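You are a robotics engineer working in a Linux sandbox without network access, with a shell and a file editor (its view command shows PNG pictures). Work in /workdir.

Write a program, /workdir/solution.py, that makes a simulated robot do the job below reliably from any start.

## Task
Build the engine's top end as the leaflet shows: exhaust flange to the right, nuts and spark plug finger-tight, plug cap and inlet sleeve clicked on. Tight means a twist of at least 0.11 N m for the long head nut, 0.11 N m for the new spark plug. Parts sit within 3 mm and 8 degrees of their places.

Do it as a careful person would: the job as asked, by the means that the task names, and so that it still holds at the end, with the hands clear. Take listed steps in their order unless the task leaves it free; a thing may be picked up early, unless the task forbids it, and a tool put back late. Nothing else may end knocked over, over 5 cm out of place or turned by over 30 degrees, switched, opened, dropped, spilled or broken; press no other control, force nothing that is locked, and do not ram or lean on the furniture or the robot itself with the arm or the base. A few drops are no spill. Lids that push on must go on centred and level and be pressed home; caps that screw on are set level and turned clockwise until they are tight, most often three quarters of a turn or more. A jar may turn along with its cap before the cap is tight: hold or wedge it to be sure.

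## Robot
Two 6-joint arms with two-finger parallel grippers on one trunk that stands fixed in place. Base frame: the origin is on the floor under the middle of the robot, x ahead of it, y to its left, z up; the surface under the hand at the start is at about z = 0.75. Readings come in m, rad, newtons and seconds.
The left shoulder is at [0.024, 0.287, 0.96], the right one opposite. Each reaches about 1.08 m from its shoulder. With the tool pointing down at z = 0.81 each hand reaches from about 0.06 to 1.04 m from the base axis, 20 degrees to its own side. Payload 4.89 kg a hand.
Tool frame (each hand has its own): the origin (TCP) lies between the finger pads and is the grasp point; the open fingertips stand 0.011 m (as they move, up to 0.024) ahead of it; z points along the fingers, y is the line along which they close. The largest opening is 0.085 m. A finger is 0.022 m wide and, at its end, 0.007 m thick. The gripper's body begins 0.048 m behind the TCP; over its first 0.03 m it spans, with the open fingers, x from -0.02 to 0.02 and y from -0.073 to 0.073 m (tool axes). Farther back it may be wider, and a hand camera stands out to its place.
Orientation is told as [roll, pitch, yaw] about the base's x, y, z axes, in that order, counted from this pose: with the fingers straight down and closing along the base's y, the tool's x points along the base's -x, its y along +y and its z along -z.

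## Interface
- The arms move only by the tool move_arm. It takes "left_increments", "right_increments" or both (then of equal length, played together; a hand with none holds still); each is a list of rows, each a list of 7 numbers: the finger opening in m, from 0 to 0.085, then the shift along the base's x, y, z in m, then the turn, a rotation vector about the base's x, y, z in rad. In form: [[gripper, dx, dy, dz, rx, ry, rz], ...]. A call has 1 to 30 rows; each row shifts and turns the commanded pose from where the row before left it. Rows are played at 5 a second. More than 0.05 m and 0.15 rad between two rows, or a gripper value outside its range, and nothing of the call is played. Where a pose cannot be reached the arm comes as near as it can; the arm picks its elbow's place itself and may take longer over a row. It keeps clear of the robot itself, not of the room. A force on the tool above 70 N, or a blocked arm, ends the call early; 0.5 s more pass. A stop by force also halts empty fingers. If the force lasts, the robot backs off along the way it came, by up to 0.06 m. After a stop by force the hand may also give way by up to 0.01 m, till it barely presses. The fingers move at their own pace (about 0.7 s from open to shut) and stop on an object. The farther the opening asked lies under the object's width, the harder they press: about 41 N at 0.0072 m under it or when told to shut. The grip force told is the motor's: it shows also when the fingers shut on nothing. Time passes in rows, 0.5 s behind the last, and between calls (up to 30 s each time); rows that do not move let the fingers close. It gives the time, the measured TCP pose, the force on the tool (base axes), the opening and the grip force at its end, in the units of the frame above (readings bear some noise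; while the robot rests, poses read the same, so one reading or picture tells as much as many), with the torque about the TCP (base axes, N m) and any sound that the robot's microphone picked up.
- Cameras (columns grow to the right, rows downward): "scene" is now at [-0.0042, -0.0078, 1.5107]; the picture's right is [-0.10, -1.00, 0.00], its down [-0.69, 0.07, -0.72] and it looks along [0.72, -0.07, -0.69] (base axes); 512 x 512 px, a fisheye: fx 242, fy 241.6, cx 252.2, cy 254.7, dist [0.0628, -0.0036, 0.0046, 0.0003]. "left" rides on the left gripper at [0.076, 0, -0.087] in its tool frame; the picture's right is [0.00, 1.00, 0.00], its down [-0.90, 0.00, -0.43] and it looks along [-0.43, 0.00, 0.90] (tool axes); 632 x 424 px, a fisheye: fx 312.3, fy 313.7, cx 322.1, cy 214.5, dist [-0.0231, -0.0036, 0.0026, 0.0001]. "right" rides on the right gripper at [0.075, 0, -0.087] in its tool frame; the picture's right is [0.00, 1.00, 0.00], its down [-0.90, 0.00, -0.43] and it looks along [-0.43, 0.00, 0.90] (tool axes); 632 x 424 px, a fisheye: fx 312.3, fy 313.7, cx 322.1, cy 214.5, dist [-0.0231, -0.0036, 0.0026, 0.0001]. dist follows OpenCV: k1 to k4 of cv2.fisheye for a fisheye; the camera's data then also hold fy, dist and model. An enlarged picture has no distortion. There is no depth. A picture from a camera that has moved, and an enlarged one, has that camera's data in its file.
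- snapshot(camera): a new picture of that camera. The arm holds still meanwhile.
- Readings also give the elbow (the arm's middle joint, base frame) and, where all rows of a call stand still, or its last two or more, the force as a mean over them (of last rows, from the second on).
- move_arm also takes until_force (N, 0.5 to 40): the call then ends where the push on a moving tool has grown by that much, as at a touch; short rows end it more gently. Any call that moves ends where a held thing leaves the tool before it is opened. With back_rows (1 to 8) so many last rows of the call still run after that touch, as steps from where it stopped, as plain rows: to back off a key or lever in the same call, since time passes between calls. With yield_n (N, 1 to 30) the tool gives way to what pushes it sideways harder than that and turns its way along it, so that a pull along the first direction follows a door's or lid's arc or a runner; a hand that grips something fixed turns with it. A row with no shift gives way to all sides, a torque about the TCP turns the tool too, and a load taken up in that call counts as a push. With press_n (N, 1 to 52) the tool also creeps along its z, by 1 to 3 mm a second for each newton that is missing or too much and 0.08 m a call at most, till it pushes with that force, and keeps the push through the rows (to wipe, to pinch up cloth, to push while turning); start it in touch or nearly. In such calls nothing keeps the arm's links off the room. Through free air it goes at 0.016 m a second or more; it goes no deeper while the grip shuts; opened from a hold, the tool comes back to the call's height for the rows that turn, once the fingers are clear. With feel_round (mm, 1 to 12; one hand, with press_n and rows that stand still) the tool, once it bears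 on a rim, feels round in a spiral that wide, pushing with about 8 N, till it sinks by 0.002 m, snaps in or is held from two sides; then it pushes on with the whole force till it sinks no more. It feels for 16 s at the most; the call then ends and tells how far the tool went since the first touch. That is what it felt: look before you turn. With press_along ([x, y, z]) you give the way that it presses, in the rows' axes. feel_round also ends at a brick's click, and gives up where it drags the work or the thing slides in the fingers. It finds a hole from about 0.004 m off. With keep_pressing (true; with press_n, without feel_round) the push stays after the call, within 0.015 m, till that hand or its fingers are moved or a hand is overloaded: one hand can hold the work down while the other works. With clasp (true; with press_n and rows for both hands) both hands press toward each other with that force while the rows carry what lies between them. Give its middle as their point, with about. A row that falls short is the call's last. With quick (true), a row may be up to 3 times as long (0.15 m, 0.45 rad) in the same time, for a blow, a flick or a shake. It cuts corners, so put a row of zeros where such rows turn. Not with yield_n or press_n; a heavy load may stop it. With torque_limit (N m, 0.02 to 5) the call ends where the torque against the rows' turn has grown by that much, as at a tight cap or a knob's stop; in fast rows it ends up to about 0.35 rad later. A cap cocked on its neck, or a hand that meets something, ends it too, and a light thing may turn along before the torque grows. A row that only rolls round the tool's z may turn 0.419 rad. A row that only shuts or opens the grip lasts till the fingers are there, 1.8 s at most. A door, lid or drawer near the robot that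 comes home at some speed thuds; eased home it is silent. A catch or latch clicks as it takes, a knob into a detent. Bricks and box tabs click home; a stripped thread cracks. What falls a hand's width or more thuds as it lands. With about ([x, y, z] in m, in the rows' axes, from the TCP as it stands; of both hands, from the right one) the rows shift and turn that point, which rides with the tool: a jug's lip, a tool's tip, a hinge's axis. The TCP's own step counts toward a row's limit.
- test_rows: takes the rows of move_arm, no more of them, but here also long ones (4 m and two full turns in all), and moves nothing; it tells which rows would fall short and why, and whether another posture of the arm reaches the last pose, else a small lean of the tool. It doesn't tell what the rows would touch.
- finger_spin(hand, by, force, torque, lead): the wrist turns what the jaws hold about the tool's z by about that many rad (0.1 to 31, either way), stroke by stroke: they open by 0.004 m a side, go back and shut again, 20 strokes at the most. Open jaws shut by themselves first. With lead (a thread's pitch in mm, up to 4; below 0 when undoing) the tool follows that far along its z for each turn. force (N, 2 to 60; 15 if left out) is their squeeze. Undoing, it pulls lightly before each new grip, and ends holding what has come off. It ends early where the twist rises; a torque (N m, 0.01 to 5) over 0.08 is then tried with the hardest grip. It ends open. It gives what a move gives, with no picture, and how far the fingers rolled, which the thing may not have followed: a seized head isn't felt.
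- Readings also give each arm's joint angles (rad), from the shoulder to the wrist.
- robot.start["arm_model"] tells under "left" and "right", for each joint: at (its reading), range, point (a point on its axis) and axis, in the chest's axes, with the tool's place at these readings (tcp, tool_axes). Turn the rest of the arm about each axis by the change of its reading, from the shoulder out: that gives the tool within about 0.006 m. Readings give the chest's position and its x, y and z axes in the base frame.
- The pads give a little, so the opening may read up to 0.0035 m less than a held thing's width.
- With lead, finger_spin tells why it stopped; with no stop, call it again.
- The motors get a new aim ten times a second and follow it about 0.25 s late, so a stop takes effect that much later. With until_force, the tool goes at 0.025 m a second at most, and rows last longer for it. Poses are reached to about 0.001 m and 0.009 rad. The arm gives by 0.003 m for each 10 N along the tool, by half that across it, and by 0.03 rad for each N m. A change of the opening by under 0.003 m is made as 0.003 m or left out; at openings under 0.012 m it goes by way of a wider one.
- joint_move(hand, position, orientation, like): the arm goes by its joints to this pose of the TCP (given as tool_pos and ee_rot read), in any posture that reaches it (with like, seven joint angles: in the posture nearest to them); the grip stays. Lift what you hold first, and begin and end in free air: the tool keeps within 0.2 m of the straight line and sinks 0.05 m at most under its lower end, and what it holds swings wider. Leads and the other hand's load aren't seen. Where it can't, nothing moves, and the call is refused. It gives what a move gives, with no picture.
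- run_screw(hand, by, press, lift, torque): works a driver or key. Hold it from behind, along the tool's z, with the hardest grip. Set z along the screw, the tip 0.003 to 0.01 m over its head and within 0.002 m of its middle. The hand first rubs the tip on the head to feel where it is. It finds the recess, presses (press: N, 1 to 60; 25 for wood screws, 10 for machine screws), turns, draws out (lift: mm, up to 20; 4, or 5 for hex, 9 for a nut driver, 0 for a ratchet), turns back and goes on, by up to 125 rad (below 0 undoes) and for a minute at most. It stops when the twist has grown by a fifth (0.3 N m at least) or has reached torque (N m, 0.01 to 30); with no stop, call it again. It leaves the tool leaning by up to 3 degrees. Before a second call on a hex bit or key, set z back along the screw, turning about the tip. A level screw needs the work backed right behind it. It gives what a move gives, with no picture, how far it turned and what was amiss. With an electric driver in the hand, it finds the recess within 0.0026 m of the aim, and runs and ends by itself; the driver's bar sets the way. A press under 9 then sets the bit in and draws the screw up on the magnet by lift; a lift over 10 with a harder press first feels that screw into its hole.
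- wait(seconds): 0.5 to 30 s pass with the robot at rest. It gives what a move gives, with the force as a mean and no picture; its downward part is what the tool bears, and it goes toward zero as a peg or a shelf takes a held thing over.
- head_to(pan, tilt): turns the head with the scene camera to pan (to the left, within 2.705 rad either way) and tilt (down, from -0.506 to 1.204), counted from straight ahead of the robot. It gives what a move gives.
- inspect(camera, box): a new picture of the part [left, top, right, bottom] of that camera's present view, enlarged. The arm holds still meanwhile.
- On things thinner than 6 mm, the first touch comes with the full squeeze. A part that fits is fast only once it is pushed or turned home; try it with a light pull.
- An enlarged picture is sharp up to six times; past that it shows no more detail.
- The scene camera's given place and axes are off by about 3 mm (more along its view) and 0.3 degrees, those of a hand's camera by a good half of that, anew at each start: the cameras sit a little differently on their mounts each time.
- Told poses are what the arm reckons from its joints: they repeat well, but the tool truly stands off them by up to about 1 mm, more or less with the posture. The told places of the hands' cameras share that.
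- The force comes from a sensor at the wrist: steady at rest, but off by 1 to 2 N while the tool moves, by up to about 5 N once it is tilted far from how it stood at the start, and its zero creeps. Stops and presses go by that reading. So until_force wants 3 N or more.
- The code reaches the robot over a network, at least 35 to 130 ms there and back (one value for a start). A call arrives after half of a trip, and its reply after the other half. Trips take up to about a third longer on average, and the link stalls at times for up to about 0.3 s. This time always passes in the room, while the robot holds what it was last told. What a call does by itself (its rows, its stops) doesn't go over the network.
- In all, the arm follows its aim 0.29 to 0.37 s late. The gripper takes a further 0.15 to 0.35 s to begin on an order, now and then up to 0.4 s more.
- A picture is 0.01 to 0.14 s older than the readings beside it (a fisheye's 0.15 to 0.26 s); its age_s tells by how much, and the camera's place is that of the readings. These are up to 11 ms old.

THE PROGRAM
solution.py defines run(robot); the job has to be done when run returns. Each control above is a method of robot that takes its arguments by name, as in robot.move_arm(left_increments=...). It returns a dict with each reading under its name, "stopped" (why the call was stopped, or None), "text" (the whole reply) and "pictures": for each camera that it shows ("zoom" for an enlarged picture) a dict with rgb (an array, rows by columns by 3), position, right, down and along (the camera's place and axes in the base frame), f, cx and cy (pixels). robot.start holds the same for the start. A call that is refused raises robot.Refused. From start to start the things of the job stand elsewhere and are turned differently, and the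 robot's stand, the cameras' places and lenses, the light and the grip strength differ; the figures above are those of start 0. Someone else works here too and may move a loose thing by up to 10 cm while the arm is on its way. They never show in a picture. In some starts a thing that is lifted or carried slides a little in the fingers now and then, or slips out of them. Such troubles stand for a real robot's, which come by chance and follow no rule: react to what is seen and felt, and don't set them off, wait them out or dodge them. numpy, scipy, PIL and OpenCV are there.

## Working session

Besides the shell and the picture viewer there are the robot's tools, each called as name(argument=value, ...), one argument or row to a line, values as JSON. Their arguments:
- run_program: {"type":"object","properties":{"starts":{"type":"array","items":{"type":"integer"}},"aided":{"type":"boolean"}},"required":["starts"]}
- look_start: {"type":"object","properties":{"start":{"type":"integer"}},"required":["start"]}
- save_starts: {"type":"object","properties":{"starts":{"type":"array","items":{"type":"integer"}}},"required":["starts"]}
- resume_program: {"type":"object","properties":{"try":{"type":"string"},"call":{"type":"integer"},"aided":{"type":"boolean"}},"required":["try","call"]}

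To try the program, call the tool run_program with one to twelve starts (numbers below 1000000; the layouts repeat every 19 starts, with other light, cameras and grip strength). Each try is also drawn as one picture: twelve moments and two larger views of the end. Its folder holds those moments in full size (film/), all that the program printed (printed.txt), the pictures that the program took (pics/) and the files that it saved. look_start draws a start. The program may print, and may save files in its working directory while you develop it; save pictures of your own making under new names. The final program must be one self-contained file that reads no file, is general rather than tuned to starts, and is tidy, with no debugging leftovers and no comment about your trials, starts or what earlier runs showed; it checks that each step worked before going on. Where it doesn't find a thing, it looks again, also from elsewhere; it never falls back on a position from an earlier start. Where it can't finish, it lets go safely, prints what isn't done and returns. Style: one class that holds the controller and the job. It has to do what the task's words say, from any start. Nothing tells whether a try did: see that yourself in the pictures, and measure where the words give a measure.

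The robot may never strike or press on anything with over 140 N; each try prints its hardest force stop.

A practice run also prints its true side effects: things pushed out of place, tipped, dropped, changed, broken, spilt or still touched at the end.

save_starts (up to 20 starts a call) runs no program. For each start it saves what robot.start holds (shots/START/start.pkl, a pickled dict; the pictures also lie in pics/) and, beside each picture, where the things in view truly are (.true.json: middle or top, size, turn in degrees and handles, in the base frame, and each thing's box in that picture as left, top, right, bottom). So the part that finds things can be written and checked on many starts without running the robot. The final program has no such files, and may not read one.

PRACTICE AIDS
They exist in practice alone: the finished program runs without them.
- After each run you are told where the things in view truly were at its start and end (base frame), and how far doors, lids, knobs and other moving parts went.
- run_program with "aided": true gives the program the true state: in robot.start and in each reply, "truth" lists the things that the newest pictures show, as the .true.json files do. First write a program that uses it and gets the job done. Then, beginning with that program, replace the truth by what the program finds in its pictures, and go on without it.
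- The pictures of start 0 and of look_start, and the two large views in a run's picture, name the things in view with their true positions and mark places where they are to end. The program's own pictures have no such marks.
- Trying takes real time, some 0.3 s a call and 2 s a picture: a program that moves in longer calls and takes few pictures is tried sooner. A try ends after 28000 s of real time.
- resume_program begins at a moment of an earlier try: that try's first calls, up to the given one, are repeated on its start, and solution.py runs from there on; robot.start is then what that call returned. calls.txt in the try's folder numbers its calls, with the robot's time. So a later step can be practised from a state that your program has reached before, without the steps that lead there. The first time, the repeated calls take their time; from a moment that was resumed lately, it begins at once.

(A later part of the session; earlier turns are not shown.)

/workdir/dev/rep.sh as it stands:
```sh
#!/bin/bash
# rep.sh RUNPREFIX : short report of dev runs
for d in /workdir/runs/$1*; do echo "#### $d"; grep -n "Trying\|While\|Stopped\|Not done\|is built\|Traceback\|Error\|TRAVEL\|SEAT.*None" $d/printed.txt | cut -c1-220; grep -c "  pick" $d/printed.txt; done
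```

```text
2112.9 #701 r press_n=8 feel_round=3: tcp [-81.4   0.2  80.7] part [-77.5   0.5  43.2] F [ 4.2  2.2 -1.6] gap 34.7/18.3 the right tool went since the first touch: [0.0026, 0.001, -0.0023] | stopped in row 3 (right hand): it sank and bears again, or is held from two sides
    fit 273_sleeve_check_grip q 0.60 d [2.3 0.1 0.5] t [-0.   2.3  0. ]
2115.1 #703 r jaws 39.7: tcp [-82.4  -0.1  81.1] part [-81.4  -0.3  42.8] F [ 1.  -0.6 -0.7] gap 40.0/0.0 
    fit 274_engine_engine_in q 1.00 d [ 0.1 -1.5  0.1] t [-0.  0.  0.]
    fit 275_sleeve_fit_in_seat q 0.68 d [0.7 0.2 0.2] t [-0.2 -0.4 -0. ]
  SEAT inlet sleeve (array([0.8, 0.1, 0.2]), np.float64(0.4))
2123.2 #708 r until_force=4: tcp [-82.8  -0.4 100.5] F [0.6 0.6 0.6] gap 23.2/0.3 stopped in row 9 (right hand): FORCE
2124.9 #709 r press_n=15: tcp [-82.4  -0.2 100.1] F [-3.2  0.  14.5] gap 23.2/0.4 
2126.6 #710 r press_n=28: tcp [-82.7  -0.   99.5] F [-7.  -1.7 28.5] gap 23.9/2.3 heard: snap
2127.9 #711 r press_n=1: tcp [-82.6  -0.3  99.6] F [0.5 0.  1.1] gap 23.2/0.2 
    fit 276_engine_engine_in q 1.00 d [-0.4 -1.4 -0.1] t [-0.  0.  0.]
    fit 277_sleeve_fit_in_seat q 0.68 d [0.3 0.2 0.2] t [-0.3 -0.5 -0. ]
  SEAT inlet sleeve (array([0.4, 0.1, 0.2]), np.float64(0.6))
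The top end is built.

start 65: the program ran to its end; ended at 1935 s after 645 calls; force stops 0; side effects: none; picture: runs/046_start65/film.png
truly, at the start (base frame, m): green foot gasket middle [0.805, 0.265, 0.763], turned -90.0 degrees; cylinder barrel middle [0.688, 0.127, 0.785], turned -94.0 degrees; copper head gasket middle [0.682, 0.265, 0.763], turned -90.0 degrees; cylinder head middle [0.835, 0.134, 0.765], turned -18.0 degrees; hollow dowel middle [0.856, -0.213, 0.758], turned 58.0 degrees; hollow dowel middle [0.733, -0.427, 0.758], turned 68.0 degrees; head washer middle [0.743, -0.218, 0.763], turned -90.0 degrees; head washer middle [0.651, -0.218, 0.763], turned -90.0 degrees; head washer middle [0.697, -0.218, 0.763], turned -90.0 degrees; head washer middle [0.789, -0.218, 0.763], turned -90.0 degrees; long head nut middle [0.656, -0.309, 0.756], turned 41.0 degrees; long head nut middle [0.736, -0.283, 0.756], turned 39.0 degrees; long head nut middle [0.895, -0.291, 0.756], turned -82.0 degrees; long head nut middle [0.828, -0.333, 0.756], turned 43.0 degrees; new spark plug middle [0.81, -0.476, 0.76], turned 151.0 degrees; red plug cap middle [0.88, -0.393, 0.76], turned -15.0 degrees
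truly, at the end (base frame, m): green foot gasket middle [0.775, -0.07, 0.799], turned -180.0 degrees; cylinder barrel middle [0.775, -0.077, 0.834], turned -90.0 degrees; copper head gasket middle [0.775, -0.071, 0.87], turned 0.0 degrees; cylinder head middle [0.775, -0.07, 0.886], turned -90.0 degrees; hollow dowel middle [0.742, -0.038, 0.806], turned -156.0 degrees; head washer middle [0.807, -0.103, 0.888], turned -134.0 degrees; head washer middle [0.742, -0.102, 0.888], turned -48.0 degrees; head washer middle [0.742, -0.037, 0.888], turned -134.0 degrees; long head nut middle [0.742, -0.038, 0.901], turned -112.0 degrees; long head nut middle [0.742, -0.103, 0.901], turned -102.0 degrees; long head nut middle [0.807, -0.103, 0.901], turned 70.0 degrees; new spark plug middle [0.775, -0.07, 0.912], turned -147.0 degrees; red plug cap middle [0.775, -0.07, 0.942], turned -61.0 degrees; inlet sleeve middle [0.693, -0.07, 0.81], turned 57.0 degrees
[  0.3   0.3 238.3] F [0.2 0.5 2.1] gap 0.0/23.3 
    fit 250_plug_engine_in q 0.59 d [ 0.4 -0.7  0. ] t [-0.  -0.   0.1]
    fit 251_cap_fit_in_seat q 0.81 d [ 0.1  0.1 -0.2] t [-0.2 -0.6 -0. ]
  SEAT red plug cap (array([ 0.4,  0.1, -0.2]), np.float64(0.7))
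STATE n16 call 612 clock 1882.1
===== 16 inlet sleeve
    stock 252 at [ -25. -292.] + -
    fit 253_sleeve_measure q 0.85 d [-0.5  0.2  0.2] t [-0. -0.  0.]
    fit 254_sleeve_measure q 0.57 d [0.6 0.1 0. ] t [ 0. -0.  0.]
  pick inlet sleeve right at [ -25.5 -291.7   16.2] lean 7 w 35/44 cost 0.2 -> seat
    fit 255_sleeve_measure q 0.82 d [-0.5  0.6  0.4] t [-0. -0.  0.]
1893.7 #619 r until_force=6: tcp [ -28.8 -291.    37. ] F [-0.3 -0.1  0.3] gap 44.9/0.1 
1896.5 #621 r jaws 31.0: tcp [ -28.7 -291.    37.5] F [-0.1  0.   1.1] gap 31.9/3.0 
    fit 256_engine_engine_in q 0.91 d [ 0.5 -0.2  0. ] t [-0.  0.  0.]
    fit 257_sleeve_check_grip q 0.71 d [ 0.  -0.2 -0.3] t [-0.  -0.4  0. ]
1909.5 #629 r settled [ 0.3  0.4 -0.6]: tcp [-83.6  -0.2  91.9] part [-81.2   0.1  55.3] F [ 0.3  0.3 -0.6] gap 34.8/11.3 
1911.1 #630 r until_force=5: tcp [-84.   -0.1  89.6] part [-81.6   0.1  53. ] F [-0.2  0.2  0.3] gap 34.8/11.0 stopped in row 5 (right hand): FORCE
1913.5 #631 r press_n=8 feel_round=3: tcp [-84.6  -0.5  82.3] part [-82.1  -0.2  45.7] F [-0.6  0.   0.5] gap 34.8/11.1 the right tool went since the first touch: [-0.0007, -0.0001, -0.0067] | stopped in row 3 (right hand): it sank and bears again, or is held from two sides
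    fit 258_sleeve_check_grip q 0.72 d [ 0.  -0.1 -0. ] t [ 0.   0.6 -0. ]
1915.8 #633 r jaws 39.8: tcp [-84.5  -0.5  82.3] part [-82.1  -0.4  45.7] F [-0.5  0.  -0.4] gap 40.0/0.0 
    fit 259_engine_engine_in q 1.00 d [-0.7 -0.9 -0. ] t [-0.  0.  0.]
    fit 260_sleeve_fit_in_seat q 0.65 d [0.9 0.6 0.3] t [-0.3 -0.4 -0. ]
  SEAT inlet sleeve (array([1. , 0.5, 0.3]), np.float64(0.5))
1923.6 #638 r until_force=4: tcp [-81.2   0.4 100.8] F [-0.4  0.9  0.9] gap 22.8/0.1 stopped in row 8 (right hand): FORCE
1925.3 #639 r press_n=15: tcp [-81.    0.5 100.5] F [-3.8 -0.9 14.7] gap 23.2/0.7 
1927.0 #640 r press_n=28: tcp [-81.3   0.5  99.4] F [-6.6 -2.1 26.4] gap 24.0/3.1 heard: snap
1928.2 #641 r press_n=1: tcp [-81.3   0.1  99.6] F [-0.5 -0.8  2.7] gap 22.8/0.0 
    fit 261_engine_engine_in q 1.00 d [-0.5 -1.2 -0. ] t [-0.  0. -0.]
    fit 262_sleeve_fit_in_seat q 0.69 d [0.4 0.3 0.2] t [-0.6 -0.4 -0. ]
  SEAT inlet sleeve (array([0.5, 0.2, 0.2]), np.float64(0.7))
The top end is built.

start 66: the program ran to its end; ended at 1966 s after 633 calls; force stops 0; side effects: none; picture: runs/046_start66/film.png
truly, at the start (base frame, m): green foot gasket middle [0.805, 0.365, 0.763], turned -90.0 degrees; cylinder barrel middle [0.666, 0.239, 0.785], turned -88.0 degrees; copper head gasket middle [0.682, 0.365, 0.763], turned -90.0 degrees; cylinder head middle [0.85, 0.226, 0.765], turned 93.0 degrees; hollow dowel middle [0.638, -0.396, 0.758], turned -70.0 degrees; hollow dowel middle [0.916, 0.0, 0.758], turned 20.0 degrees; head washer middle [0.743, -0.118, 0.763], turned -90.0 degrees; head washer middle [0.651, -0.118, 0.763], turned -90.0 degrees; head washer middle [0.697, -0.118, 0.763], turned -90.0 degrees; head washer middle [0.789, -0.118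, 0.763], turned -90.0 degrees; long head nut middle [0.754, -0.215, 0.756], turned -175.0 degrees; long head nut middle [0.816, -0.164, 0.756], turned -70.0 degrees; long head nut middle [0.718, -0.198, 0.756], turned 7.0 degrees; new spark plug middle [0.625, -0.283, 0.76], turned 108.0 degrees; red plug cap middle [0.821, -0.294, 0.76], turned 55.0 degrees; inlet sleeve middle [0.739, -0.348, 0.766], turned -134.0 degrees
truly, at the end (base frame, m): green foot gasket middle [0.775, 0.029, 0.799], turned -91.0 degrees; cylinder barrel middle [0.775, 0.023, 0.834], turned -91.0 degrees; copper head gasket middle [0.775, 0.029, 0.87], turned -180.0 degrees; cylinder head middle [0.775, 0.03, 0.886], turned 89.0 degrees; hollow dowel middle [0.743, 0.062, 0.806], turned 79.0 degrees; head washer middle [0.808, 0.062, 0.888], turned -47.0 degrees; head washer middle [0.742, 0.062, 0.888], turned -123.0 degrees; head washer middle [0.742, -0.003, 0.888], turned -46.0 degrees; head washer middle [0.808, -0.003, 0.888], turned -135.0 degrees; long head nut middle [0.742, 0.062, 0.901], turned 69.0 degrees; long head nut middle [0.742, -0.003, 0.901], turned -102.0 degrees; long head nut middle [0.808, -0.003, 0.901], turned 70.0 degrees; new spark plug middle [0.775, 0.03, 0.912], turned 96.0 degrees; red plug cap middle [0.775, 0.03, 0.942], turned -29.0 degrees; inlet sleeve middle [0.693, 0.03, 0.81], turned -134.0 degrees
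7 l press_n=1: tcp [  0.2  -1.3 238.5] F [-0.9 -1.2  2.1] gap 0.0/32.1 
    fit 233_plug_engine_in q 0.52 d [0.6 0.4 0. ] t [ 0.  -0.  -0.1]
    fit 234_cap_fit_in_seat q 0.80 d [ 0.   0.  -0.3] t [ 0.  -0.9  0. ]
  SEAT red plug cap (array([ 0.4,  0. , -0.3]), np.float64(0.9))
STATE n16 call 601 clock 1899.0
===== 16 inlet sleeve
    stock 235 at [ -37. -378.] + -
    fit 236_sleeve_measure q 0.87 d [-1.   0.8  0.2] t [-0. -0.  0.]
    fit 237_sleeve_measure q 0.65 d [0.6 0.4 0.1] t [ 0. -0.  0.]
  pick inlet sleeve right at [ -36.1 -376.7   16.2] lean 7 w 35/44 cost 0.2 -> seat
    fit 238_sleeve_measure q 0.83 d [-0.6 -0.1  0.3] t [ 0. -0. -0.]
1911.2 #608 r until_force=6: tcp [ -39.1 -376.3   37.9] F [-0.7  0.1  0.1] gap 44.3/0.1 
1914.5 #610 r : tcp [ -39.1 -376.3   37.8] F [-0.5 -0.5  0.6] gap 31.7/1.7 stopped in row 3 (right hand): the held thing left the tool
1916.3 #611 r jaws 31.0: tcp [ -39.3 -376.3   37.7] F [-0.7 -0.2  0. ] gap 32.0/1.9 
    fit 239_engine_engine_in q 0.76 d [0.2 0.4 0. ] t [ 0.  0. -0.]
    fit 240_sleeve_check_grip q 0.74 d [-0.1  0.5  0.2] t [ 0.  -0.6 -0. ]
1925.7 #616 r settled [-0.2 -0.1  0.5]: tcp [-84.4   0.4  93.9] part [-82.    0.4  56.4] F [-0.7 -0.3 -0.3] gap 34.9/11.8 
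1928.2 #617 r until_force=5: tcp [-84.4   0.7  83. ] part [-81.9   0.7  45.5] F [-1.7 -0.2  3.3] gap 34.9/11.7 
    fit 241_sleeve_check_grip q 0.70 d [0.1 0.  0.1] t [-0.   0.4  0. ]
1930.8 #619 r jaws 39.9: tcp [-84.4   0.7  83.1] part [-82.2   0.7  45.5] F [-0.7  0.  -0.4] gap 40.0/0.0 
    fit 242_engine_engine_in q 1.00 d [-0.6  0.4  0. ] t [ 0. -0. -0.]
    fit 243_sleeve_fit_in_seat q 0.66 d [ 1.  -0.1  0.3] t [-0.  -0.5  0. ]
  SEAT inlet sleeve (array([ 1.1, -0.1,  0.3]), np.float64(0.5))
1946.0 #625 l until_force=4: tcp [-81.2   0.3 100.8] F [-0.9 -0.9 -0.1] gap 22.7/0.1 stopped in row 9 (left hand): FORCE
1947.7 #626 l press_n=15: tcp [-81.2   0.2 100.6] F [-3.9  1.  13.7] gap 23.0/0.7 
1949.4 #627 l press_n=28: tcp [-81.9   0.   99.6] F [-7.4  2.7 27.8] gap 23.8/3.2 heard: snap
1950.8 #628 l press_n=1: tcp [-81.8   0.3  99.7] F [-1.   0.2  2.4] gap 22.7/0.0 
    fit 244_engine_engine_in q 1.00 d [-0.3  0.6 -0.1] t [ 0. -0. -0.]
    fit 245_sleeve_fit_in_seat q 0.65 d [ 0.3 -0.   0. ] t [-0.1 -0.6 -0. ]
    fit 246_sleeve_fit_in_seat q 0.62 d [-0.1 -0.1 -2.9] t [-0.1 -0.7 -0. ]
    fit 247_sleeve_fit_in_seat q 0.60 d [-1.1 -0.4 -6.1] t [-0.9 -0.8 -0. ]
  SEAT inlet sleeve (array([ 0.4, -0.1,  0. ]), np.float64(0.6))
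The top end is built.

start 67: the program ran to its end; ended at 2259 s after 785 calls; force stops 0; side effects: none; picture: runs/046_start67/film.png
truly, at the start (base frame, m): green foot gasket middle [0.855, 0.215, 0.763], turned -90.0 degrees; cylinder barrel middle [0.706, 0.081, 0.785], turned 167.0 degrees; copper head gasket middle [0.732, 0.215, 0.763], turned -90.0 degrees; cylinder head middle [0.898, 0.039, 0.765], turned -95.0 degrees; hollow dowel middle [0.779, -0.549, 0.758], turned -97.0 degrees; head washer middle [0.793, -0.268, 0.763], turned -90.0 degrees; head washer middle [0.701, -0.268, 0.763], turned -90.0 degrees; head washer middle [0.747, -0.268, 0.763], turned -90.0 degrees; head washer middle [0.839, -0.268, 0.763], turned -90.0 degrees; long head nut middle [0.66, -0.193, 0.756], turned -112.0 degrees; long head nut middle [0.727, -0.227, 0.756], turned 76.0 degrees; long head nut middle [0.905, -0.261, 0.756], turned -4.0 degrees; long head nut middle [0.778, -0.329, 0.756], turned 49.0 degrees; new spark plug middle [0.682, -0.35, 0.76], turned 87.0 degrees; red plug cap middle [0.847, -0.352, 0.76], turned -24.0 degrees; inlet sleeve middle [0.71, -0.412, 0.766], turned -161.0 degrees
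truly, at the end (base frame, m): green foot gasket middle [0.825, -0.121, 0.799], turned -90.0 degrees; cylinder barrel middle [0.825, -0.128, 0.834], turned -90.0 degrees; copper head gasket middle [0.825, -0.12, 0.87], turned 0.0 degrees; cylinder head middle [0.825, -0.12, 0.886], turned -90.0 degrees; hollow dowel middle [0.792, -0.088, 0.806], turned -62.0 degrees; head washer middle [0.858, -0.087, 0.888], turned -45.0 degrees; head washer middle [0.793, -0.087, 0.888], turned -135.0 degrees; head washer middle [0.793, -0.152, 0.888], turned -46.0 degrees; head washer middle [0.857, -0.153, 0.888], turned -136.0 degrees; long head nut middle [0.857, -0.088, 0.901], turned 40.0 degrees; long head nut middle [0.857, -0.153, 0.901], turned 68.0 degrees; long head nut middle [0.792, -0.088, 0.901], turned -114.0 degrees; long head nut middle [0.792, -0.153, 0.901], turned 76.0 degrees; new spark plug middle [0.825, -0.12, 0.912], turned -140.0 degrees; red plug cap middle [0.825, -0.12, 0.942], turned -73.0 degrees; inlet sleeve middle [0.743, -0.12, 0.81], turned -54.0 degrees
il_force=4: tcp [  0.1   0.6 239.5] F [-0.7 -0.9  1.3] gap 0.0/31.8 stopped in row 9 (right hand): FORCE
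2195.7 #748 r press_n=15: tcp [  0.1   0.7 239.2] F [-1.1 -0.7 14.2] gap 0.0/32.4 
2197.5 #749 r press_n=28: tcp [  0.2   0.5 238.2] F [-2.2 -1.5 26.7] gap 0.0/31.4 heard: snap
2198.9 #750 r press_n=1: tcp [  0.3   0.5 238.4] F [-0.7 -0.8  2.6] gap 0.0/32.0 
    fit 313_plug_engine_in q 0.40 d [0.7 0.9 0. ] t [ 0. -0. -0.]
    fit 314_cap_fit_in_seat q 0.77 d [ 0.1  0.3 -0.1] t [-0.1 -0.7 -0. ]
  SEAT red plug cap (array([ 0.4,  0.2, -0.1]), np.float64(0.7))
STATE n16 call 753 clock 2202.2
===== 16 inlet sleeve
    stock 315 at [-115. -290.] + -
    fit 316_sleeve_measure q 0.86 d [-0.6  1.   0.2] t [-0.  0. -0.]
    fit 317_sleeve_measure q 0.59 d [-0.8 -0.  -0. ] t [-0. -0.  0.]
  pick inlet sleeve right at [-115.  -291.9   16.2] lean 7 w 35/44 cost 0.3 -> seat
    fit 318_sleeve_measure q 0.81 d [0.4 0.6 0.1] t [-0. -0. -0.]
2215.5 #760 r until_force=6: tcp [-114.5 -289.2   37.7] F [-0.5 -0.9 -0.1] gap 43.9/0.1 
2218.5 #762 r jaws 31.0: tcp [-114.5 -289.1   37.8] F [-0.7 -0.7  0.7] gap 32.0/2.4 
    fit 319_engine_engine_in q 0.86 d [0.4 0.7 0. ] t [ 0. -0. -0.]
    fit 320_sleeve_check_grip q 0.70 d [0.7 0.3 0.1] t [-0.  -0.5  0. ]
2232.4 #770 r settled [-0.1  0.  -0.3]: tcp [-83.    0.   93.3] part [-81.6   0.7  55.6] F [-0.7 -0.6 -0.9] gap 34.9/15.4 
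2234.8 #771 r until_force=5: tcp [-83.3   0.3  83.3] part [-81.9   1.   45.6] F [-0.8 -1.2  2. ] gap 34.9/15.4 
    fit 321_sleeve_check_grip q 0.71 d [ 0.1 -0.1  0.1] t [ 0.   0.1 -0. ]
2236.9 #773 r jaws 39.9: tcp [-83.2   0.1  82.1] part [-81.9   0.7  44.3] F [-0.9 -0.7 -0.7] gap 40.0/0.0 
    fit 322_engine_engine_in q 0.97 d [-0.5  0.8  0. ] t [ 0.  0. -0.]
    fit 323_sleeve_fit_in_seat q 0.67 d [ 1.1 -0.1  0.4] t [-0.1 -0.5 -0. ]
  SEAT inlet sleeve (array([ 1.2, -0.1,  0.4]), np.float64(0.5))
2245.9 #778 r until_force=4: tcp [-81.8   0.3 100.6] F [-0.9 -0.5  1.5] gap 23.0/0.1 stopped in row 9 (right hand): FORCE
2247.7 #779 r press_n=15: tcp [-81.7   0.4 100.4] F [-4.1 -1.5 14.6] gap 23.0/0.9 
2249.5 #780 r press_n=28: tcp [-82.3   0.7  99.1] F [-7.  -2.1 26.3] gap 23.8/2.3 heard: snap
2250.9 #781 r press_n=1: tcp [-82.3   0.5  99.3] F [-0.6 -0.7  0.9] gap 23.0/0.4 
    fit 324_engine_engine_in q 0.97 d [-0.2  0.7 -0.1] t [ 0. -0. -0.]
    fit 325_sleeve_fit_in_seat q 0.66 d [0.4 0.  0. ] t [-0.3 -0.6 -0. ]
  SEAT inlet sleeve (array([ 0.5, -0. ,  0. ]), np.float64(0.7))
The top end is built.

start 68: the program ran to its end; ended at 1989 s after 651 calls; force stops 0; side effects: none; picture: runs/046_start68/film.png
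truly, at the start (base frame, m): green foot gasket middle [0.805, 0.215, 0.763], turned -90.0 degrees; cylinder barrel middle [0.722, 0.077, 0.785], turned 94.0 degrees; copper head gasket middle [0.681, 0.214, 0.763], turned -92.0 degrees; cylinder head middle [0.855, 0.079, 0.765], turned 81.0 degrees; hollow dowel middle [0.635, -0.223, 0.758], turned 158.0 degrees; hollow dowel middle [0.847, -0.392, 0.758], turned -66.0 degrees; head washer middle [0.743, -0.268, 0.763], turned -90.0 degrees; head washer middle [0.651, -0.268, 0.763], turned -90.0 degrees; head washer middle [0.697, -0.268, 0.763], turned -90.0 degrees; head washer middle [0.789, -0.268, 0.763], turned -90.0 degrees; long head nut middle [0.659, -0.344, 0.756], turned 158.0 degrees; long head nut middle [0.801, -0.412, 0.756], turned -156.0 degrees; long head nut middle [0.884, -0.257, 0.756], turned -1.0 degrees; long head nut middle [0.739, -0.378, 0.756], turned -38.0 degrees; new spark plug middle [0.694, -0.568, 0.76], turned 146.0 degrees; red plug cap middle [0.885, -0.307, 0.76], turned 176.0 degrees
truly, at the end (base frame, m): green foot gasket middle [0.775, -0.121, 0.799], turned -91.0 degrees; cylinder barrel middle [0.775, -0.128, 0.834], turned -91.0 degrees; copper head gasket middle [0.775, -0.12, 0.87], turned -90.0 degrees; cylinder head middle [0.775, -0.12, 0.886], turned 90.0 degrees; hollow dowel middle [0.807, -0.153, 0.806], turned 83.0 degrees; hollow dowel middle [0.743, -0.088, 0.806], turned 100.0 degrees; head washer middle [0.743, -0.088, 0.888], turned -135.0 degrees; head washer middle [0.807, -0.153, 0.888], turned -135.0 degrees; head washer middle [0.742, -0.152, 0.888], turned -45.0 degrees; head washer middle [0.807, -0.088, 0.888], turned -45.0 degrees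; long head nut middle [0.742, -0.088, 0.901], turned 67.0 degrees; long head nut middle [0.807, -0.088, 0.901], turned -108.0 degrees; long head nut middle [0.807, -0.153, 0.901], turned -113.0 degrees; long head nut middle [0.742, -0.153, 0.901], turned -164.0 degrees; new spark plug middle [0.775, -0.12, 0.912], turned 39.0 degrees; red plug cap middle [0.775, -0.12, 0.942], turned -83.0 degrees
ce=4: tcp [ -0.2  -0.4 239.4] F [-0.1 -1.2  1.8] gap 0.0/28.8 stopped in row 8 (right hand): FORCE
1925.8 #614 r press_n=15: tcp [  0.5   0.1 239.4] F [-0.9 -1.3 15.6] gap 0.0/29.3 
1927.6 #615 r press_n=28: tcp [ -0.1  -0.2 238.1] F [-3.8 -2.8 26.4] gap 0.0/28.5 heard: snap
1928.9 #616 r press_n=1: tcp [ -0.   -0.2 238.3] F [-0.1 -0.8  3.7] gap 0.0/29.0 
    fit 256_plug_engine_in q 0.69 d [0.7 0.7 0. ] t [ 0.  -0.   0.1]
    fit 257_cap_fit_in_seat q 0.81 d [-0.1  0.  -0.3] t [ 0.  -0.7  0. ]
  SEAT red plug cap (array([ 0.2,  0. , -0.3]), np.float64(0.7))
STATE n16 call 619 clock 1931.9
===== 16 inlet sleeve
    stock 258 at [  52. -464.] + -
    fit 259_sleeve_measure q 0.88 d [-0.5 -0.6  0.2] t [-0. -0. -0.]
    fit 260_sleeve_measure q 0.60 d [ 0.7 -0.8 -0. ] t [-0. -0.  0.]
  pick inlet sleeve right at [  49.9 -464.4   16.2] lean 7 w 35/44 cost 0.2 -> seat
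    fit 261_sleeve_measure q 0.79 d [-0.6  0.2  0.3] t [-0. -0.  0.]
1945.0 #626 r until_force=6: tcp [  46.3 -463.8   37.6] F [-0.5 -0.8  1. ] gap 44.3/0.1 
1948.8 #628 r jaws 31.0: tcp [  46.3 -463.8   37.2] F [-1.  -0.6  1.5] gap 31.3/3.7 
    fit 262_engine_engine_in q 0.79 d [1.1 0.4 0. ] t [ 0.  0. -0.]
    fit 263_sleeve_check_grip q 0.72 d [ 0.3 -0.5  0. ] t [-0.  -0.5  0. ]
1963.9 #636 r settled [-0.2  0.2 -0.5]: tcp [-83.6   0.6  92.2] part [-80.9   0.5  55.4] F [-0.8 -0.4  0. ] gap 34.7/13.5 
1966.2 #637 r until_force=5: tcp [-83.7   0.4  82.2] part [-80.9   0.3  45.4] F [-0.7 -0.2  3.8] gap 34.7/12.8 
    fit 264_sleeve_check_grip q 0.72 d [ 0.2  0.  -0.1] t [ 0.   1.4 -0. ]
1968.3 #639 r jaws 39.7: tcp [-83.7   0.6  81.3] part [-81.5   0.5  44.5] F [-0.5 -0.7  1.1] gap 40.0/0.1 
    fit 265_engine_engine_in q 1.00 d [0.3 0.7 0. ] t [ 0. -0.  0.]
    fit 266_sleeve_fit_in_seat q 0.69 d [ 1.  -0.1  0.5] t [ 0.1 -0.5  0. ]
  SEAT inlet sleeve (array([ 1.1, -0.1,  0.5]), np.float64(0.5))
1976.6 #644 r until_force=4: tcp [-81.5  -0.  100.4] F [ 0.1 -0.8  2.2] gap 22.9/0.1 stopped in row 9 (right hand): FORCE
1978.4 #645 r press_n=15: tcp [-81.4   0.1 100.2] F [-3.1 -1.7 14. ] gap 23.2/0.8 
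1980.1 #646 r press_n=28: tcp [-82.    0.4  99.3] F [-5.4 -2.8 26.7] gap 23.6/2.7 heard: snap
1981.4 #647 r press_n=1: tcp [-82.    0.2  99.5] F [ 0.3 -1.5  2.3] gap 22.9/0.1 
    fit 267_engine_engine_in q 1.00 d [0.2 0.7 0.1] t [ 0.  0. -0.]
    fit 268_sleeve_fit_in_seat q 0.69 d [ 0.4 -0.1  0.1] t [ 0.  -0.5  0. ]
  SEAT inlet sleeve (array([ 0.5, -0.1,  0.1]), np.float64(0.5))
The top end is built.

start 69: the program ran to its end; ended at 1986 s after 632 calls; force stops 0; side effects: none; picture: runs/046_start69/film.png
truly, at the start (base frame, m): green foot gasket middle [0.805, 0.315, 0.763], turned -90.0 degrees; cylinder barrel middle [0.645, 0.179, 0.785], turned 81.0 degrees; copper head gasket middle [0.682, 0.315, 0.763], turned -90.0 degrees; cylinder head middle [0.791, 0.14, 0.765], turned -19.0 degrees; hollow dowel middle [0.625, -0.115, 0.758], turned 159.0 degrees; hollow dowel middle [0.77, -0.37, 0.758], turned -30.0 degrees; head washer middle [0.743, -0.168, 0.763], turned -90.0 degrees; head washer middle [0.651, -0.168, 0.763], turned -90.0 degrees; head washer middle [0.697, -0.168, 0.763], turned -90.0 degrees; head washer middle [0.789, -0.168, 0.763], turned -90.0 degrees; long head nut middle [0.717, -0.289, 0.756], turned -99.0 degrees; long head nut middle [0.632, -0.251, 0.756], turned 115.0 degrees; long head nut middle [0.843, -0.157, 0.756], turned -116.0 degrees; long head nut middle [0.794, -0.13, 0.756], turned -19.0 degrees; new spark plug middle [0.823, -0.308, 0.76], turned -21.0 degrees; red plug cap middle [0.828, -0.236, 0.773], turned -105.0 degrees
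truly, at the end (base frame, m): green foot gasket middle [0.775, -0.02, 0.799], turned 1.0 degrees; cylinder barrel middle [0.775, -0.028, 0.834], turned -89.0 degrees; copper head gasket middle [0.775, -0.02, 0.87], turned 179.0 degrees; cylinder head middle [0.775, -0.02, 0.886], turned 89.0 degrees; hollow dowel middle [0.808, -0.053, 0.806], turned 80.0 degrees; hollow dowel middle [0.742, 0.012, 0.806], turned 102.0 degrees; head washer middle [0.743, -0.053, 0.888], turned -45.0 degrees; head washer middle [0.742, 0.012, 0.888], turned -127.0 degrees; head washer middle [0.807, 0.012, 0.888], turned -45.0 degrees; head washer middle [0.808, -0.052, 0.888], turned -135.0 degrees; long head nut middle [0.742, -0.053, 0.901], turned -101.0 degrees; long head nut middle [0.808, 0.012, 0.901], turned 52.0 degrees; long head nut middle [0.808, -0.053, 0.901], turned -122.0 degrees; long head nut middle [0.742, 0.012, 0.901], turned -114.0 degrees; new spark plug middle [0.775, -0.02, 0.912], turned -145.0 degrees; red plug cap middle [0.775, -0.02, 0.942], turned -88.0 degrees
] F [-0.5 -0.6 14.2] gap 0.0/23.8 
1906.0 #595 r press_n=28: tcp [  0.4   0.4 238. ] F [-4.  -1.1 26.6] gap 0.0/23.9 heard: snap
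1907.5 #596 r press_n=1: tcp [  0.5   0.5 238.1] F [-0.9 -0.1  2.7] gap 0.0/23.2 
    fit 263_plug_engine_in q 0.57 d [1.1 1.1 0. ] t [ 0.  -0.  -0.1]
    fit 264_cap_fit_in_seat q 0.82 d [-0.   0.  -0.2] t [-0.  -0.7 -0. ]
  SEAT red plug cap (array([ 0.3,  0. , -0.2]), np.float64(0.7))
STATE n16 call 599 clock 1910.5
===== 16 inlet sleeve
    stock 265 at [ 121. -303.] + -
    fit 266_sleeve_measure q 0.84 d [-0.4  0.2  0.2] t [-0. -0.  0.]
    fit 267_sleeve_measure q 0.59 d [ 0.6 -0.   0. ] t [-0. -0.  0.]
  pick inlet sleeve right at [ 121.6 -303.8   16.2] lean 7 w 35/44 cost 0.2 -> seat
    fit 268_sleeve_measure q 0.79 d [-0.6 -0.1  0.2] t [ 0. -0. -0.]
1922.7 #606 r until_force=6: tcp [ 118.2 -304.    38.1] F [-0.6  0.5 -1. ] gap 43.7/0.0 
1925.5 #608 r jaws 31.0: tcp [ 118.2 -304.    38.6] F [-0.7  0.  -0.5] gap 31.5/2.2 
    fit 269_engine_engine_in q 0.91 d [0.7 1.  0. ] t [ 0.  0. -0.]
    fit 270_sleeve_check_grip q 0.76 d [ 0.1 -0.   0.7] t [ 0.  -0.5 -0. ]
1944.2 #617 r settled [ 0.3  0.4 -0.6]: tcp [-83.5   0.7  94.3] part [-81.1   1.3  55.3] F [-1.4  0.3 -1.5] gap 35.0/13.7 
1945.7 #618 r until_force=5: tcp [-83.5   0.5  91.1] part [-81.    1.   52.1] F [-1.   0.1 -1. ] gap 35.0/14.3 stopped in row 5 (right hand): FORCE
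1963.9 #619 r press_n=8 feel_round=3: tcp [-86.2  -1.   82.2] part [-82.4   0.4  43.3] F [12.2  3.2  4.4] gap 35.0/14.3 the right tool went since the first touch: [-0.0025, -0.0012, -0.0014]
    fit 271_sleeve_check_grip q 0.69 d [-1.   0.1 -1.2] t [ 0.  1. -0.]
1966.3 #621 r jaws 40.0: tcp [-86.2  -1.   82.4] part [-82.    0.7  44.8] F [-1.2  0.5 -1.9] gap 39.9/0.2 
    fit 272_engine_engine_in q 1.00 d [-0.1  1.  -0.1] t [ 0. -0.  0.]
    fit 273_sleeve_fit_in_seat q 0.66 d [ 0.4 -0.2  0.1] t [-0.1 -0.4 -0. ]
  SEAT inlet sleeve (array([ 0.5, -0.2,  0.1]), np.float64(0.4))
1975.1 #626 r until_force=4: tcp [-81.9   0.4 100.8] F [-1.4  0.3 -1.1] gap 22.8/0.1 stopped in row 9 (right hand): FORCE
1976.9 #627 r press_n=15: tcp [-81.5   0.6  99.9] F [-5.  -1.2 14.1] gap 23.2/1.1 heard: snap
1978.2 #628 r press_n=1: tcp [-81.4   0.5  99.9] F [-2.4  0.   2.4] gap 22.8/0.4 
    fit 274_engine_engine_in q 1.00 d [ 0.2  0.7 -0.1] t [ 0. -0. -0.]
    fit 275_sleeve_fit_in_seat q 0.71 d [ 0.3 -0.   0.2] t [ 0.  -0.5  0. ]
  SEAT inlet sleeve (array([ 0.4, -0. ,  0.2]), np.float64(0.5))
The top end is built.

start 70: the program ran to its end; ended at 2036 s after 624 calls; force stops 0; side effects: none; picture: runs/046_start70/film.png
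truly, at the start (base frame, m): green foot gasket middle [0.855, 0.365, 0.763], turned -90.0 degrees; cylinder barrel middle [0.756, 0.227, 0.785], turned -2.0 degrees; copper head gasket middle [0.732, 0.365, 0.763], turned -90.0 degrees; cylinder head middle [0.906, 0.234, 0.765], turned -72.0 degrees; hollow dowel middle [0.957, -0.382, 0.758], turned -119.0 degrees; hollow dowel middle [0.953, -0.16, 0.758], turned -94.0 degrees; head washer middle [0.793, -0.118, 0.763], turned -90.0 degrees; head washer middle [0.701, -0.118, 0.763], turned -90.0 degrees; head washer middle [0.747, -0.118, 0.763], turned -90.0 degrees; head washer middle [0.837, -0.118, 0.763], turned -91.0 degrees; long head nut middle [0.668, -0.235, 0.756], turned 166.0 degrees; long head nut middle [0.74, -0.239, 0.756], turned 152.0 degrees; long head nut middle [0.872, -0.191, 0.756], turned -32.0 degrees; long head nut middle [0.701, -0.183, 0.762], turned -59.0 degrees; new spark plug middle [0.8, -0.316, 0.76], turned 117.0 degrees; red plug cap middle [0.812, -0.24, 0.76], turned -111.0 degrees
truly, at the end (base frame, m): green foot gasket middle [0.825, 0.03, 0.799], turned -180.0 degrees; cylinder barrel middle [0.825, 0.023, 0.834], turned -90.0 degrees; copper head gasket middle [0.825, 0.03, 0.87], turned -180.0 degrees; cylinder head middle [0.825, 0.03, 0.886], turned 0.0 degrees; head washer middle [0.857, -0.002, 0.888], turned -134.0 degrees; head washer middle [0.793, 0.063, 0.888], turned -135.0 degrees; head washer middle [0.857, 0.063, 0.888], turned -46.0 degrees; head washer middle [0.792, -0.002, 0.888], turned -47.0 degrees; long head nut middle [0.858, -0.003, 0.901], turned -51.0 degrees; long head nut middle [0.792, 0.062, 0.901], turned -53.0 degrees; long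 head nut middle [0.792, -0.003, 0.901], turned -104.0 degrees; long head nut middle [0.858, 0.062, 0.901], turned -166.0 degrees; new spark plug middle [0.825, 0.03, 0.912], turned -100.0 degrees; red plug cap middle [0.825, 0.03, 0.942], turned -41.0 degrees; inlet sleeve middle [0.743, 0.03, 0.81], turned 99.0 degrees
   fit 291_plug_engine_in q 0.30 d [ 1.4 -0.3  0. ] t [ 0.  -0.  -0.2]
    fit 292_cap_fit_in_seat q 0.71 d [ 1.5 -0.3  0.5] t [-0.2 -0.9 -0. ]
  SEAT red plug cap (array([ 1.8, -0.4,  0.5]), np.float64(0.9))
STATE n16 call 589 clock 1961.6
===== 16 inlet sleeve
    stock 293 at [  88. -379.] + -
    fit 294_sleeve_measure q 0.84 d [-0.4 -0.5  0.3] t [ 0. -0. -0.]
    fit 295_sleeve_measure q 0.61 d [ 0.7 -0.   0. ] t [ 0. -0.  0.]
  pick inlet sleeve right at [  90.1 -378.2   16.3] lean 7 w 35/44 cost 0.2 -> seat
    fit 296_sleeve_measure q 0.78 d [-0.7 -0.4  0.3] t [-0. -0. -0.]
1975.0 #596 r until_force=6: tcp [  86.6 -379.    38.2] F [-0.6  0.   1.1] gap 44.4/0.0 
1978.3 #598 r : tcp [  86.4 -379.    37.7] F [-0.6 -0.1  1.2] gap 34.7/0.0 stopped in row 3 (right hand): the held thing left the tool
1979.7 #599 r jaws 31.0: tcp [  86.4 -379.    37.9] F [-0.4 -0.4  1.7] gap 31.5/2.2 
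    fit 297_engine_engine_in q 0.33 d [1.  0.1 0. ] t [ 0.  0. -0.]
    fit 298_sleeve_check_grip q 0.70 d [ 0.5 -0.4  0.3] t [-0.  -0.3  0. ]
1994.8 #607 r settled [-0.4  0.1 -0.2]: tcp [-83.8  -0.5  93.4] part [-81.3  -0.   55.7] F [-0.8  0.   0.6] gap 34.7/11.2 
1997.2 #608 r until_force=5: tcp [-83.9  -0.7  83. ] part [-81.3  -0.2  45.3] F [-2.3 -0.7  3.8] gap 34.7/11.4 
    fit 299_sleeve_check_grip q 0.68 d [-0.2  0.2 -0.1] t [-0.  -0.1  0. ]
1999.4 #610 r jaws 39.7: tcp [-83.9  -0.5  82.2] part [-81.2   0.2  44.6] F [-0.7 -0.1  1.1] gap 40.5/0.1 
    fit 300_engine_engine_in q 0.98 d [ 0.7 -0.2  0.1] t [-0. -0. -0.]
    fit 301_sleeve_fit_in_seat q 0.63 d [0.9 0.3 0.3] t [-0.1 -0.4 -0. ]
    fit 302_sleeve_fit_in_seat q 0.66 d [ 0.1  0.3 -1.5] t [-0.  -0.7 -0. ]
  SEAT inlet sleeve (array([1. , 0.3, 0.3]), np.float64(0.4))
2015.4 #616 l until_force=4: tcp [-82.5  -1.2 102.3] F [0.7 1.  2. ] gap 22.8/0.0 stopped in row 9 (left hand): FORCE
2017.2 #617 l press_n=15: tcp [-82.3  -1.3 102.1] F [-2.1  0.3 16.4] gap 23.2/0.6 
2019.0 #618 l press_n=28: tcp [-82.7  -1.1 100.9] F [-6.1  2.  25.5] gap 23.7/1.6 heard: snap
2020.4 #619 l press_n=1: tcp [-82.8  -0.4 101.2] F [1.1 0.2 1.6] gap 22.8/0.1 
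    fit 303_engine_engine_in q 1.00 d [ 0.8 -0.3  0.2] t [-0.  0. -0.]
    fit 304_sleeve_fit_in_seat q 0.63 d [ 0.3 -0.   0.1] t [-0.2 -0.5 -0. ]
    fit 305_sleeve_fit_in_seat q 0.64 d [-0.2 -0.1 -2.5] t [-0.  -0.6 -0. ]
    fit 306_sleeve_fit_in_seat q 0.59 d [-1.2 -0.4 -6. ] t [-0.7 -0.5 -0. ]
  SEAT inlet sleeve (array([ 0.4, -0.1,  0.1]), np.float64(0.5))
The top end is built.

start 71: the program ran to its end; ended at 1959 s after 643 calls; force stops 0; side effects: none; picture: runs/046_start71/film.png
truly, at the start (base frame, m): green foot gasket middle [0.805, 0.265, 0.763], turned -90.0 degrees; cylinder barrel middle [0.668, 0.091, 0.785], turned -122.0 degrees; copper head gasket middle [0.682, 0.265, 0.763], turned -90.0 degrees; cylinder head middle [0.826, 0.133, 0.765], turned -88.0 degrees; hollow dowel middle [0.747, -0.457, 0.758], turned -145.0 degrees; hollow dowel middle [0.845, -0.283, 0.758], turned -95.0 degrees; head washer middle [0.743, -0.218, 0.763], turned -90.0 degrees; head washer middle [0.651, -0.218, 0.763], turned -90.0 degrees; head washer middle [0.697, -0.218, 0.763], turned -90.0 degrees; head washer middle [0.789, -0.218, 0.763], turned -90.0 degrees; long head nut middle [0.602, -0.196, 0.756], turned 49.0 degrees; long head nut middle [0.694, -0.364, 0.756], turned 172.0 degrees; long head nut middle [0.924, -0.266, 0.756], turned -74.0 degrees; long head nut middle [0.838, -0.186, 0.756], turned 74.0 degrees; new spark plug middle [0.652, -0.458, 0.76], turned 118.0 degrees; red plug cap middle [0.771, -0.328, 0.76], turned -142.0 degrees
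truly, at the end (base frame, m): green foot gasket middle [0.775, -0.07, 0.799], turned -180.0 degrees; cylinder barrel middle [0.775, -0.078, 0.834], turned -90.0 degrees; copper head gasket middle [0.775, -0.07, 0.87], turned -90.0 degrees; cylinder head middle [0.775, -0.07, 0.886], turned -90.0 degrees; hollow dowel middle [0.743, -0.038, 0.806], turned -22.0 degrees; hollow dowel middle [0.808, -0.103, 0.806], turned -112.0 degrees; head washer middle [0.742, -0.102, 0.888], turned -45.0 degrees; head washer middle [0.743, -0.037, 0.888], turned -135.0 degrees; head washer middle [0.808, -0.037, 0.888], turned -45.0 degrees; head washer middle [0.808, -0.102, 0.888], turned -135.0 degrees; long head nut middle [0.742, -0.103, 0.901], turned 78.0 degrees; long head nut middle [0.742, -0.038, 0.901], turned 115.0 degrees; long head nut middle [0.808, -0.038, 0.901], turned -128.0 degrees; new spark plug middle [0.775, -0.07, 0.912], turned 44.0 degrees; red plug cap middle [0.775, -0.07, 0.942], turned -64.0 degrees; inlet sleeve middle [0.693, -0.07, 0.81], turned -117.0 degrees
stopped in row 7 (right hand): FORCE
1897.3 #609 r press_n=15: tcp [  0.5   0.  238.8] F [-1.3 -0.5 14.5] gap 0.0/32.9 heard: snap
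1898.5 #610 r press_n=1: tcp [  0.5   0.  238.9] F [-0.1  0.2  2.6] gap 0.0/32.4 
    fit 235_plug_engine_in q 0.54 d [ 0.2 -0.   0. ] t [0. 0. 0.]
    fit 236_cap_fit_in_seat q 0.79 d [-0.1  0.1 -0.3] t [-0.  -0.7 -0. ]
  SEAT red plug cap (array([ 0.2,  0.1, -0.3]), np.float64(0.7))
STATE n16 call 613 clock 1901.5
===== 16 inlet sleeve
    stock 237 at [ 145. -287.] + -
    fit 238_sleeve_measure q 0.80 d [-1.  -0.8  0.2] t [-0. -0. -0.]
    fit 239_sleeve_measure q 0.37 d [-0.3 -1.  -0.1] t [0. 0. 0.]
  pick inlet sleeve right at [ 145.7 -288.    16.2] lean 7 w 35/44 cost 0.2 -> seat
    fit 240_sleeve_measure q 0.83 d [ 0.2  0.1 -0.3] t [ 0. -0. -0.]
1913.5 #620 r until_force=6: tcp [ 142.9 -288.    36.7] F [0.2 0.2 0.4] gap 44.4/0.0 
1916.4 #622 r jaws 31.0: tcp [ 142.8 -288.    37.2] F [0.3 0.5 0.9] gap 31.2/3.2 
    fit 241_engine_engine_in q 0.97 d [-0.1 -0.4 -0. ] t [-0. -0.  0.]
1931.5 #628 r settled [ 0.2 -0.2 -0.6]: tcp [-84.8  -1.4  92.7] part [-81.8  -0.5  55.3] F [ 0.5  0.3 -0.2] gap 34.8/16.1 
1933.4 #629 r until_force=5: tcp [-85.1  -1.4  88.9] part [-82.1  -0.5  51.5] F [ 0.4  0.2 -0.5] gap 34.8/16.8 stopped in row 7 (right hand): FORCE
1939.0 #630 r press_n=8 feel_round=3: tcp [-85.1  -0.8  80.4] part [-82.2  -0.1  43. ] F [ 0.5  0.3 -0.1] gap 34.8/16.4 the right tool went since the first touch: [0.0001, 0.0003, -0.0014] | heard: snap | stopped in row 3 (right hand): it sank and bears again, or is held from two sides
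    fit 242_sleeve_check_grip q 0.61 d [-0.1 -0.2 -0.3] t [-0.  -0.1  0. ]
1941.0 #632 r jaws 39.8: tcp [-85.1  -0.8  80.4] part [-82.   -0.4  43.4] F [0.4 0.2 0. ] gap 40.1/0.1 
    fit 243_engine_engine_in q 1.00 d [-1.1 -0.3 -0.1] t [-0.  0.  0.]
    fit 244_sleeve_fit_in_seat q 0.69 d [ 0.2 -0.1  0.2] t [ 0.  -0.5  0. ]
  SEAT inlet sleeve (array([ 0.4, -0.1,  0.2]), np.float64(0.5))
1949.0 #637 r until_force=4: tcp [-81.5   0.  100.1] F [0.2 0.3 0.5] gap 23.3/0.0 stopped in row 9 (right hand): FORCE
1950.6 #638 r press_n=15: tcp [-81.6   0.1 100. ] F [-3.4 -1.6 14.4] gap 23.3/0.7 
1951.9 #639 r press_n=1: tcp [-81.6   0.  100.1] F [ 0.6 -0.2  0.3] gap 23.3/0.1 
    fit 245_engine_engine_in q 1.00 d [-1.2 -0.8 -0. ] t [-0.  0. -0.]
    fit 246_sleeve_fit_in_seat q 0.72 d [ 0.2 -0.   0.2] t [-0.  -0.5 -0. ]
  SEAT inlet sleeve (array([ 0.4, -0. ,  0.2]), np.float64(0.5))
The top end is built.
```

```bash
cd /workdir && dev/rep.sh 046 | cut -c1-200; grep -n "head\b\|_head_" runs/046_start70/printed.txt | head -50 | cut -c1-200
```

```text
#### /workdir/runs/046_start53
276:TRAVEL FAIL room 26.7 ball ('load', array([ 4.,  0., 22.,  8.])) box 0 at [ 109. -104.  -25.] half [301. 556.  25.] -> unreachable spare 0.125 roll -0.46
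277:Trying again: no clear way for the right hand.
480:The top end is built.
24
#### /workdir/runs/046_start61
23:Trying again: the right arm stopped in row 10 (right hand): the held thing left the tool; the commanded pose is now the measured one.
60:Trying again: the fingers did not close on the hollow dowel.
71:Trying again: the right arm stopped in row 5 (right hand): the held thing left the tool; the commanded pose is now the measured one.
119:Stopped: no hollow dowel can be found.
120:Not done: hollow dowel, green foot gasket, cylinder barrel, copper head gasket, cylinder head, head washer, head washer, head washer, head washer, long head nut, long head nut, long head nut, long
4
#### /workdir/runs/046_start62
462:The top end is built.
24
#### /workdir/runs/046_start63
480:The top end is built.
24
#### /workdir/runs/046_start64
23:Trying again: the right arm stopped in row 17 (right hand): the held thing left the tool; the commanded pose is now the measured one.
395:Trying again: the right arm stopped in row 5 (right hand): the held thing left the tool; the commanded pose is now the measured one.
452:Trying again: the red plug cap cannot be made out in the fingers.
511:The top end is built.
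28
#### /workdir/runs/046_start65
280:Trying again: the long head nut is not as it was seen.
473:The top end is built.
24
#### /workdir/runs/046_start66
68:Trying again: the left arm stopped in row 10 (left hand): the held thing left the tool; the commanded pose is now the measured one.
463:The top end is built.
24
#### /workdir/runs/046_start67
23:Trying again: the hollow dowel is not as it was seen.
354:Trying again: the right arm stopped in row 4 (right hand): the held thing left the tool; the commanded pose is now the measured one.
364:Trying again: the right arm stopped in row 4 (right hand): the held thing left the tool; the commanded pose is now the measured one.
374:Trying again: the right arm stopped in row 4 (right hand): the held thing left the tool; the commanded pose is now the measured one.
384:Trying again: the right arm stopped in row 4 (right hand): the held thing left the tool; the commanded pose is now the measured one.
394:Trying again: the right arm stopped in row 4 (right hand): the held thing left the tool; the commanded pose is now the measured one.
404:Trying again: the right arm stopped in row 4 (right hand): the held thing left the tool; the commanded pose is now the measured one.
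414:Trying again: the right arm stopped in row 4 (right hand): the held thing left the tool; the commanded pose is now the measured one.
424:Trying again: the right arm stopped in row 4 (right hand): the held thing left the tool; the commanded pose is now the measured one.
434:Trying again: the right arm stopped in row 4 (right hand): the held thing left the tool; the commanded pose is now the measured one.
577:The top end is built.
34
#### /workdir/runs/046_start68
282:Trying again: the long head nut is not as it was seen.
477:The top end is built.
25
#### /workdir/runs/046_start69
318:Trying again: the long head nut is not as it was seen.
478:The top end is built.
24
#### /workdir/runs/046_start70
86:Trying again: the cylinder barrel is not as it was seen.
498:The top end is built.
23
#### /workdir/runs/046_start71
107:Trying again: the left arm stopped in row 5 (left hand): the held thing left the tool; the commanded pose is now the measured one.
334:Trying again: the long head nut is not as it was seen.
460:The top end is built.
25
9:    stock 007 at [100. 170.] + head[82, 206]2.1 -
140:===== 4 copper head gasket
143:  pick copper head gasket left at [-93.5 335.3  14.3] lean 0 w 18/27 cost 0.6 -> seat
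156:  SEAT copper head gasket (array([-0.1,  0.5,  0.1]), np.float64(0.2))
158:===== 5 cylinder head
160:    fit 104_head_measure q 0.56 d [-2.   0.3  0.6] t [-0.  -0.   0.4]
161:    fit 105_head_measure q 0.39 d [-2.   0.2  0.6] t [ 0.  -0.   0.5]
162:    fit 106_head_measure q 0.65 d [-0.2 -0.2  2. ] t [-0.1 -0.   0. ]
163:  pick cylinder head left at [ 81.5 204.2  17.6] lean 0 w 32/41 cost 0.4 -> seat
164:    fit 107_head_measure q 0.60 d [ 0.4 -2.1 -0.2] t [ 0. -0. -0.]
167:    fit 108_head_check_grip q 0.57 d [0.9 0.3 0.3] t [-0.   0.1  0. ]
169:    fit 110_head_check_grip q 0.48 d [-0.4 -0.  -0.8] t [ 0.  -1.5  0. ]
170:    fit 111_head_check_grip q 0.49 d [-0.4 -0.  -0.9] t [ 0.  -1.5  0.1]
171:    fit 112_head_check_grip q 0.55 d [-0.2 -0.  -0.1] t [ 0. -0.  0.]
174:    fit 113_head_check_grip q 0.43 d [0.1 0.2 0. ] t [-0.1  0.1  0. ]
175:    fit 114_head_check_grip q 0.44 d [0.1 0.2 0. ] t [-0.1  0.1  0. ]
176:    fit 115_head_check_grip q 0.43 d [0.1 0.2 0. ] t [-0.1  0.1 -0. ]
179:    fit 117_head_fit_in_seat q 0.51 d [-0.3 -0.4  0.5] t [-0.  -0.3  0. ]
180:    fit 118_head_fit_in_seat q 0.51 d [-0.3 -0.4 -3.4] t [-0.  -0.2  0. ]
181:    fit 119_head_fit_in_seat q 0.51 d [-0.3 -0.4 -9.3] t [-0.  -0.1  0. ]
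183:    fit 125_head_fit_in_seat q 0.51 d [-0.4 -0.4  0.6] t [ 0.1 -0.2  0. ]
184:    fit 126_head_fit_in_seat q 0.51 d [-0.4 -0.5 -3.3] t [ 0.1 -0.1  0. ]
185:    fit 127_head_fit_in_seat q 0.51 d [-0.4 -0.5 -9.3] t [ 0.  -0.1  0.1]
187:    fit 133_head_fit_in_seat q 0.55 d [-0.3 -0.4  0.6] t [-0.1 -0.3  0.1]
188:    fit 134_head_fit_in_seat q 0.55 d [-0.3 -0.4 -3.3] t [-0.1 -0.2  0. ]
189:    fit 135_head_fit_in_seat q 0.55 d [-0.3 -0.4 -9.3] t [-0.1 -0.2  0. ]
190:  SEAT cylinder head (array([-0.2, -0.5,  0.6]), np.float64(0.4))
192:===== 6 head washer
195:  pick head washer right at [ -76.5 -148.3   13.1] lean 20 w 19/28 cost 0.9 -> seat
216:  SEAT head washer (array([0.1, 0.4, 0.1]), np.float64(0.1))
218:===== 7 head washer
221:  pick head washer right at [-122.4 -148.4   13.1] lean 0 w 19/28 cost 0.7 -> seat
237:  SEAT head washer (array([ 0.1, -0.2,  0.1]), np.float64(0.1))
239:===== 8 head washer
242:  pick head washer right at [  13.3 -147.9   13.2] lean 0 w 19/28 cost 0.6 -> seat
258:  SEAT head washer (array([0.2, 0.8, 0.4]), np.float64(0.2))
260:===== 9 head washer
263:  pick head washer right at [ -30.5 -148.4   13.1] lean 20 w 19/28 cost 1.0 -> seat
281:  SEAT head washer (array([-0.1,  0.8,  0.4]), np.float64(0.1))
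283:===== 10 long head nut
286:  pick long head nut left at [-124. -215.   12.] lean 0 w 13/22 cost 0.8 -> seat
303:  SEAT long head nut (array([ 0.1, -0.4,  0. ]), np.float64(0.1))
305:===== 11 long head nut
308:  pick long head nut right at [  47.8 -220.1    6.4] lean 30 w 15/24 cost 1.2 -> (array([  50.4, -219.9,    0. ]), '')
318:  pick long head nut right at [  50.9 -220.5   12. ] lean 0 w 13/22 cost 0.3 -> seat
335:  SEAT long head nut (array([0.3, 0.5, 0.1]), np.float64(0.2))
337:===== 12 long head nut
342:  pick long head nut right at [ -84.3 -267.9    6.4] lean 30 w 15/24 cost 1.2 -> (array([ -89.6, -240.2,    0. ]), '')
352:  pick long head nut right at [ -89.5 -241.    12. ] lean 0 w 13/22 cost 0.5 -> seat
369:  SEAT long head nut (array([0.3, 0.2, 0.2]), np.float64(0.2))
```

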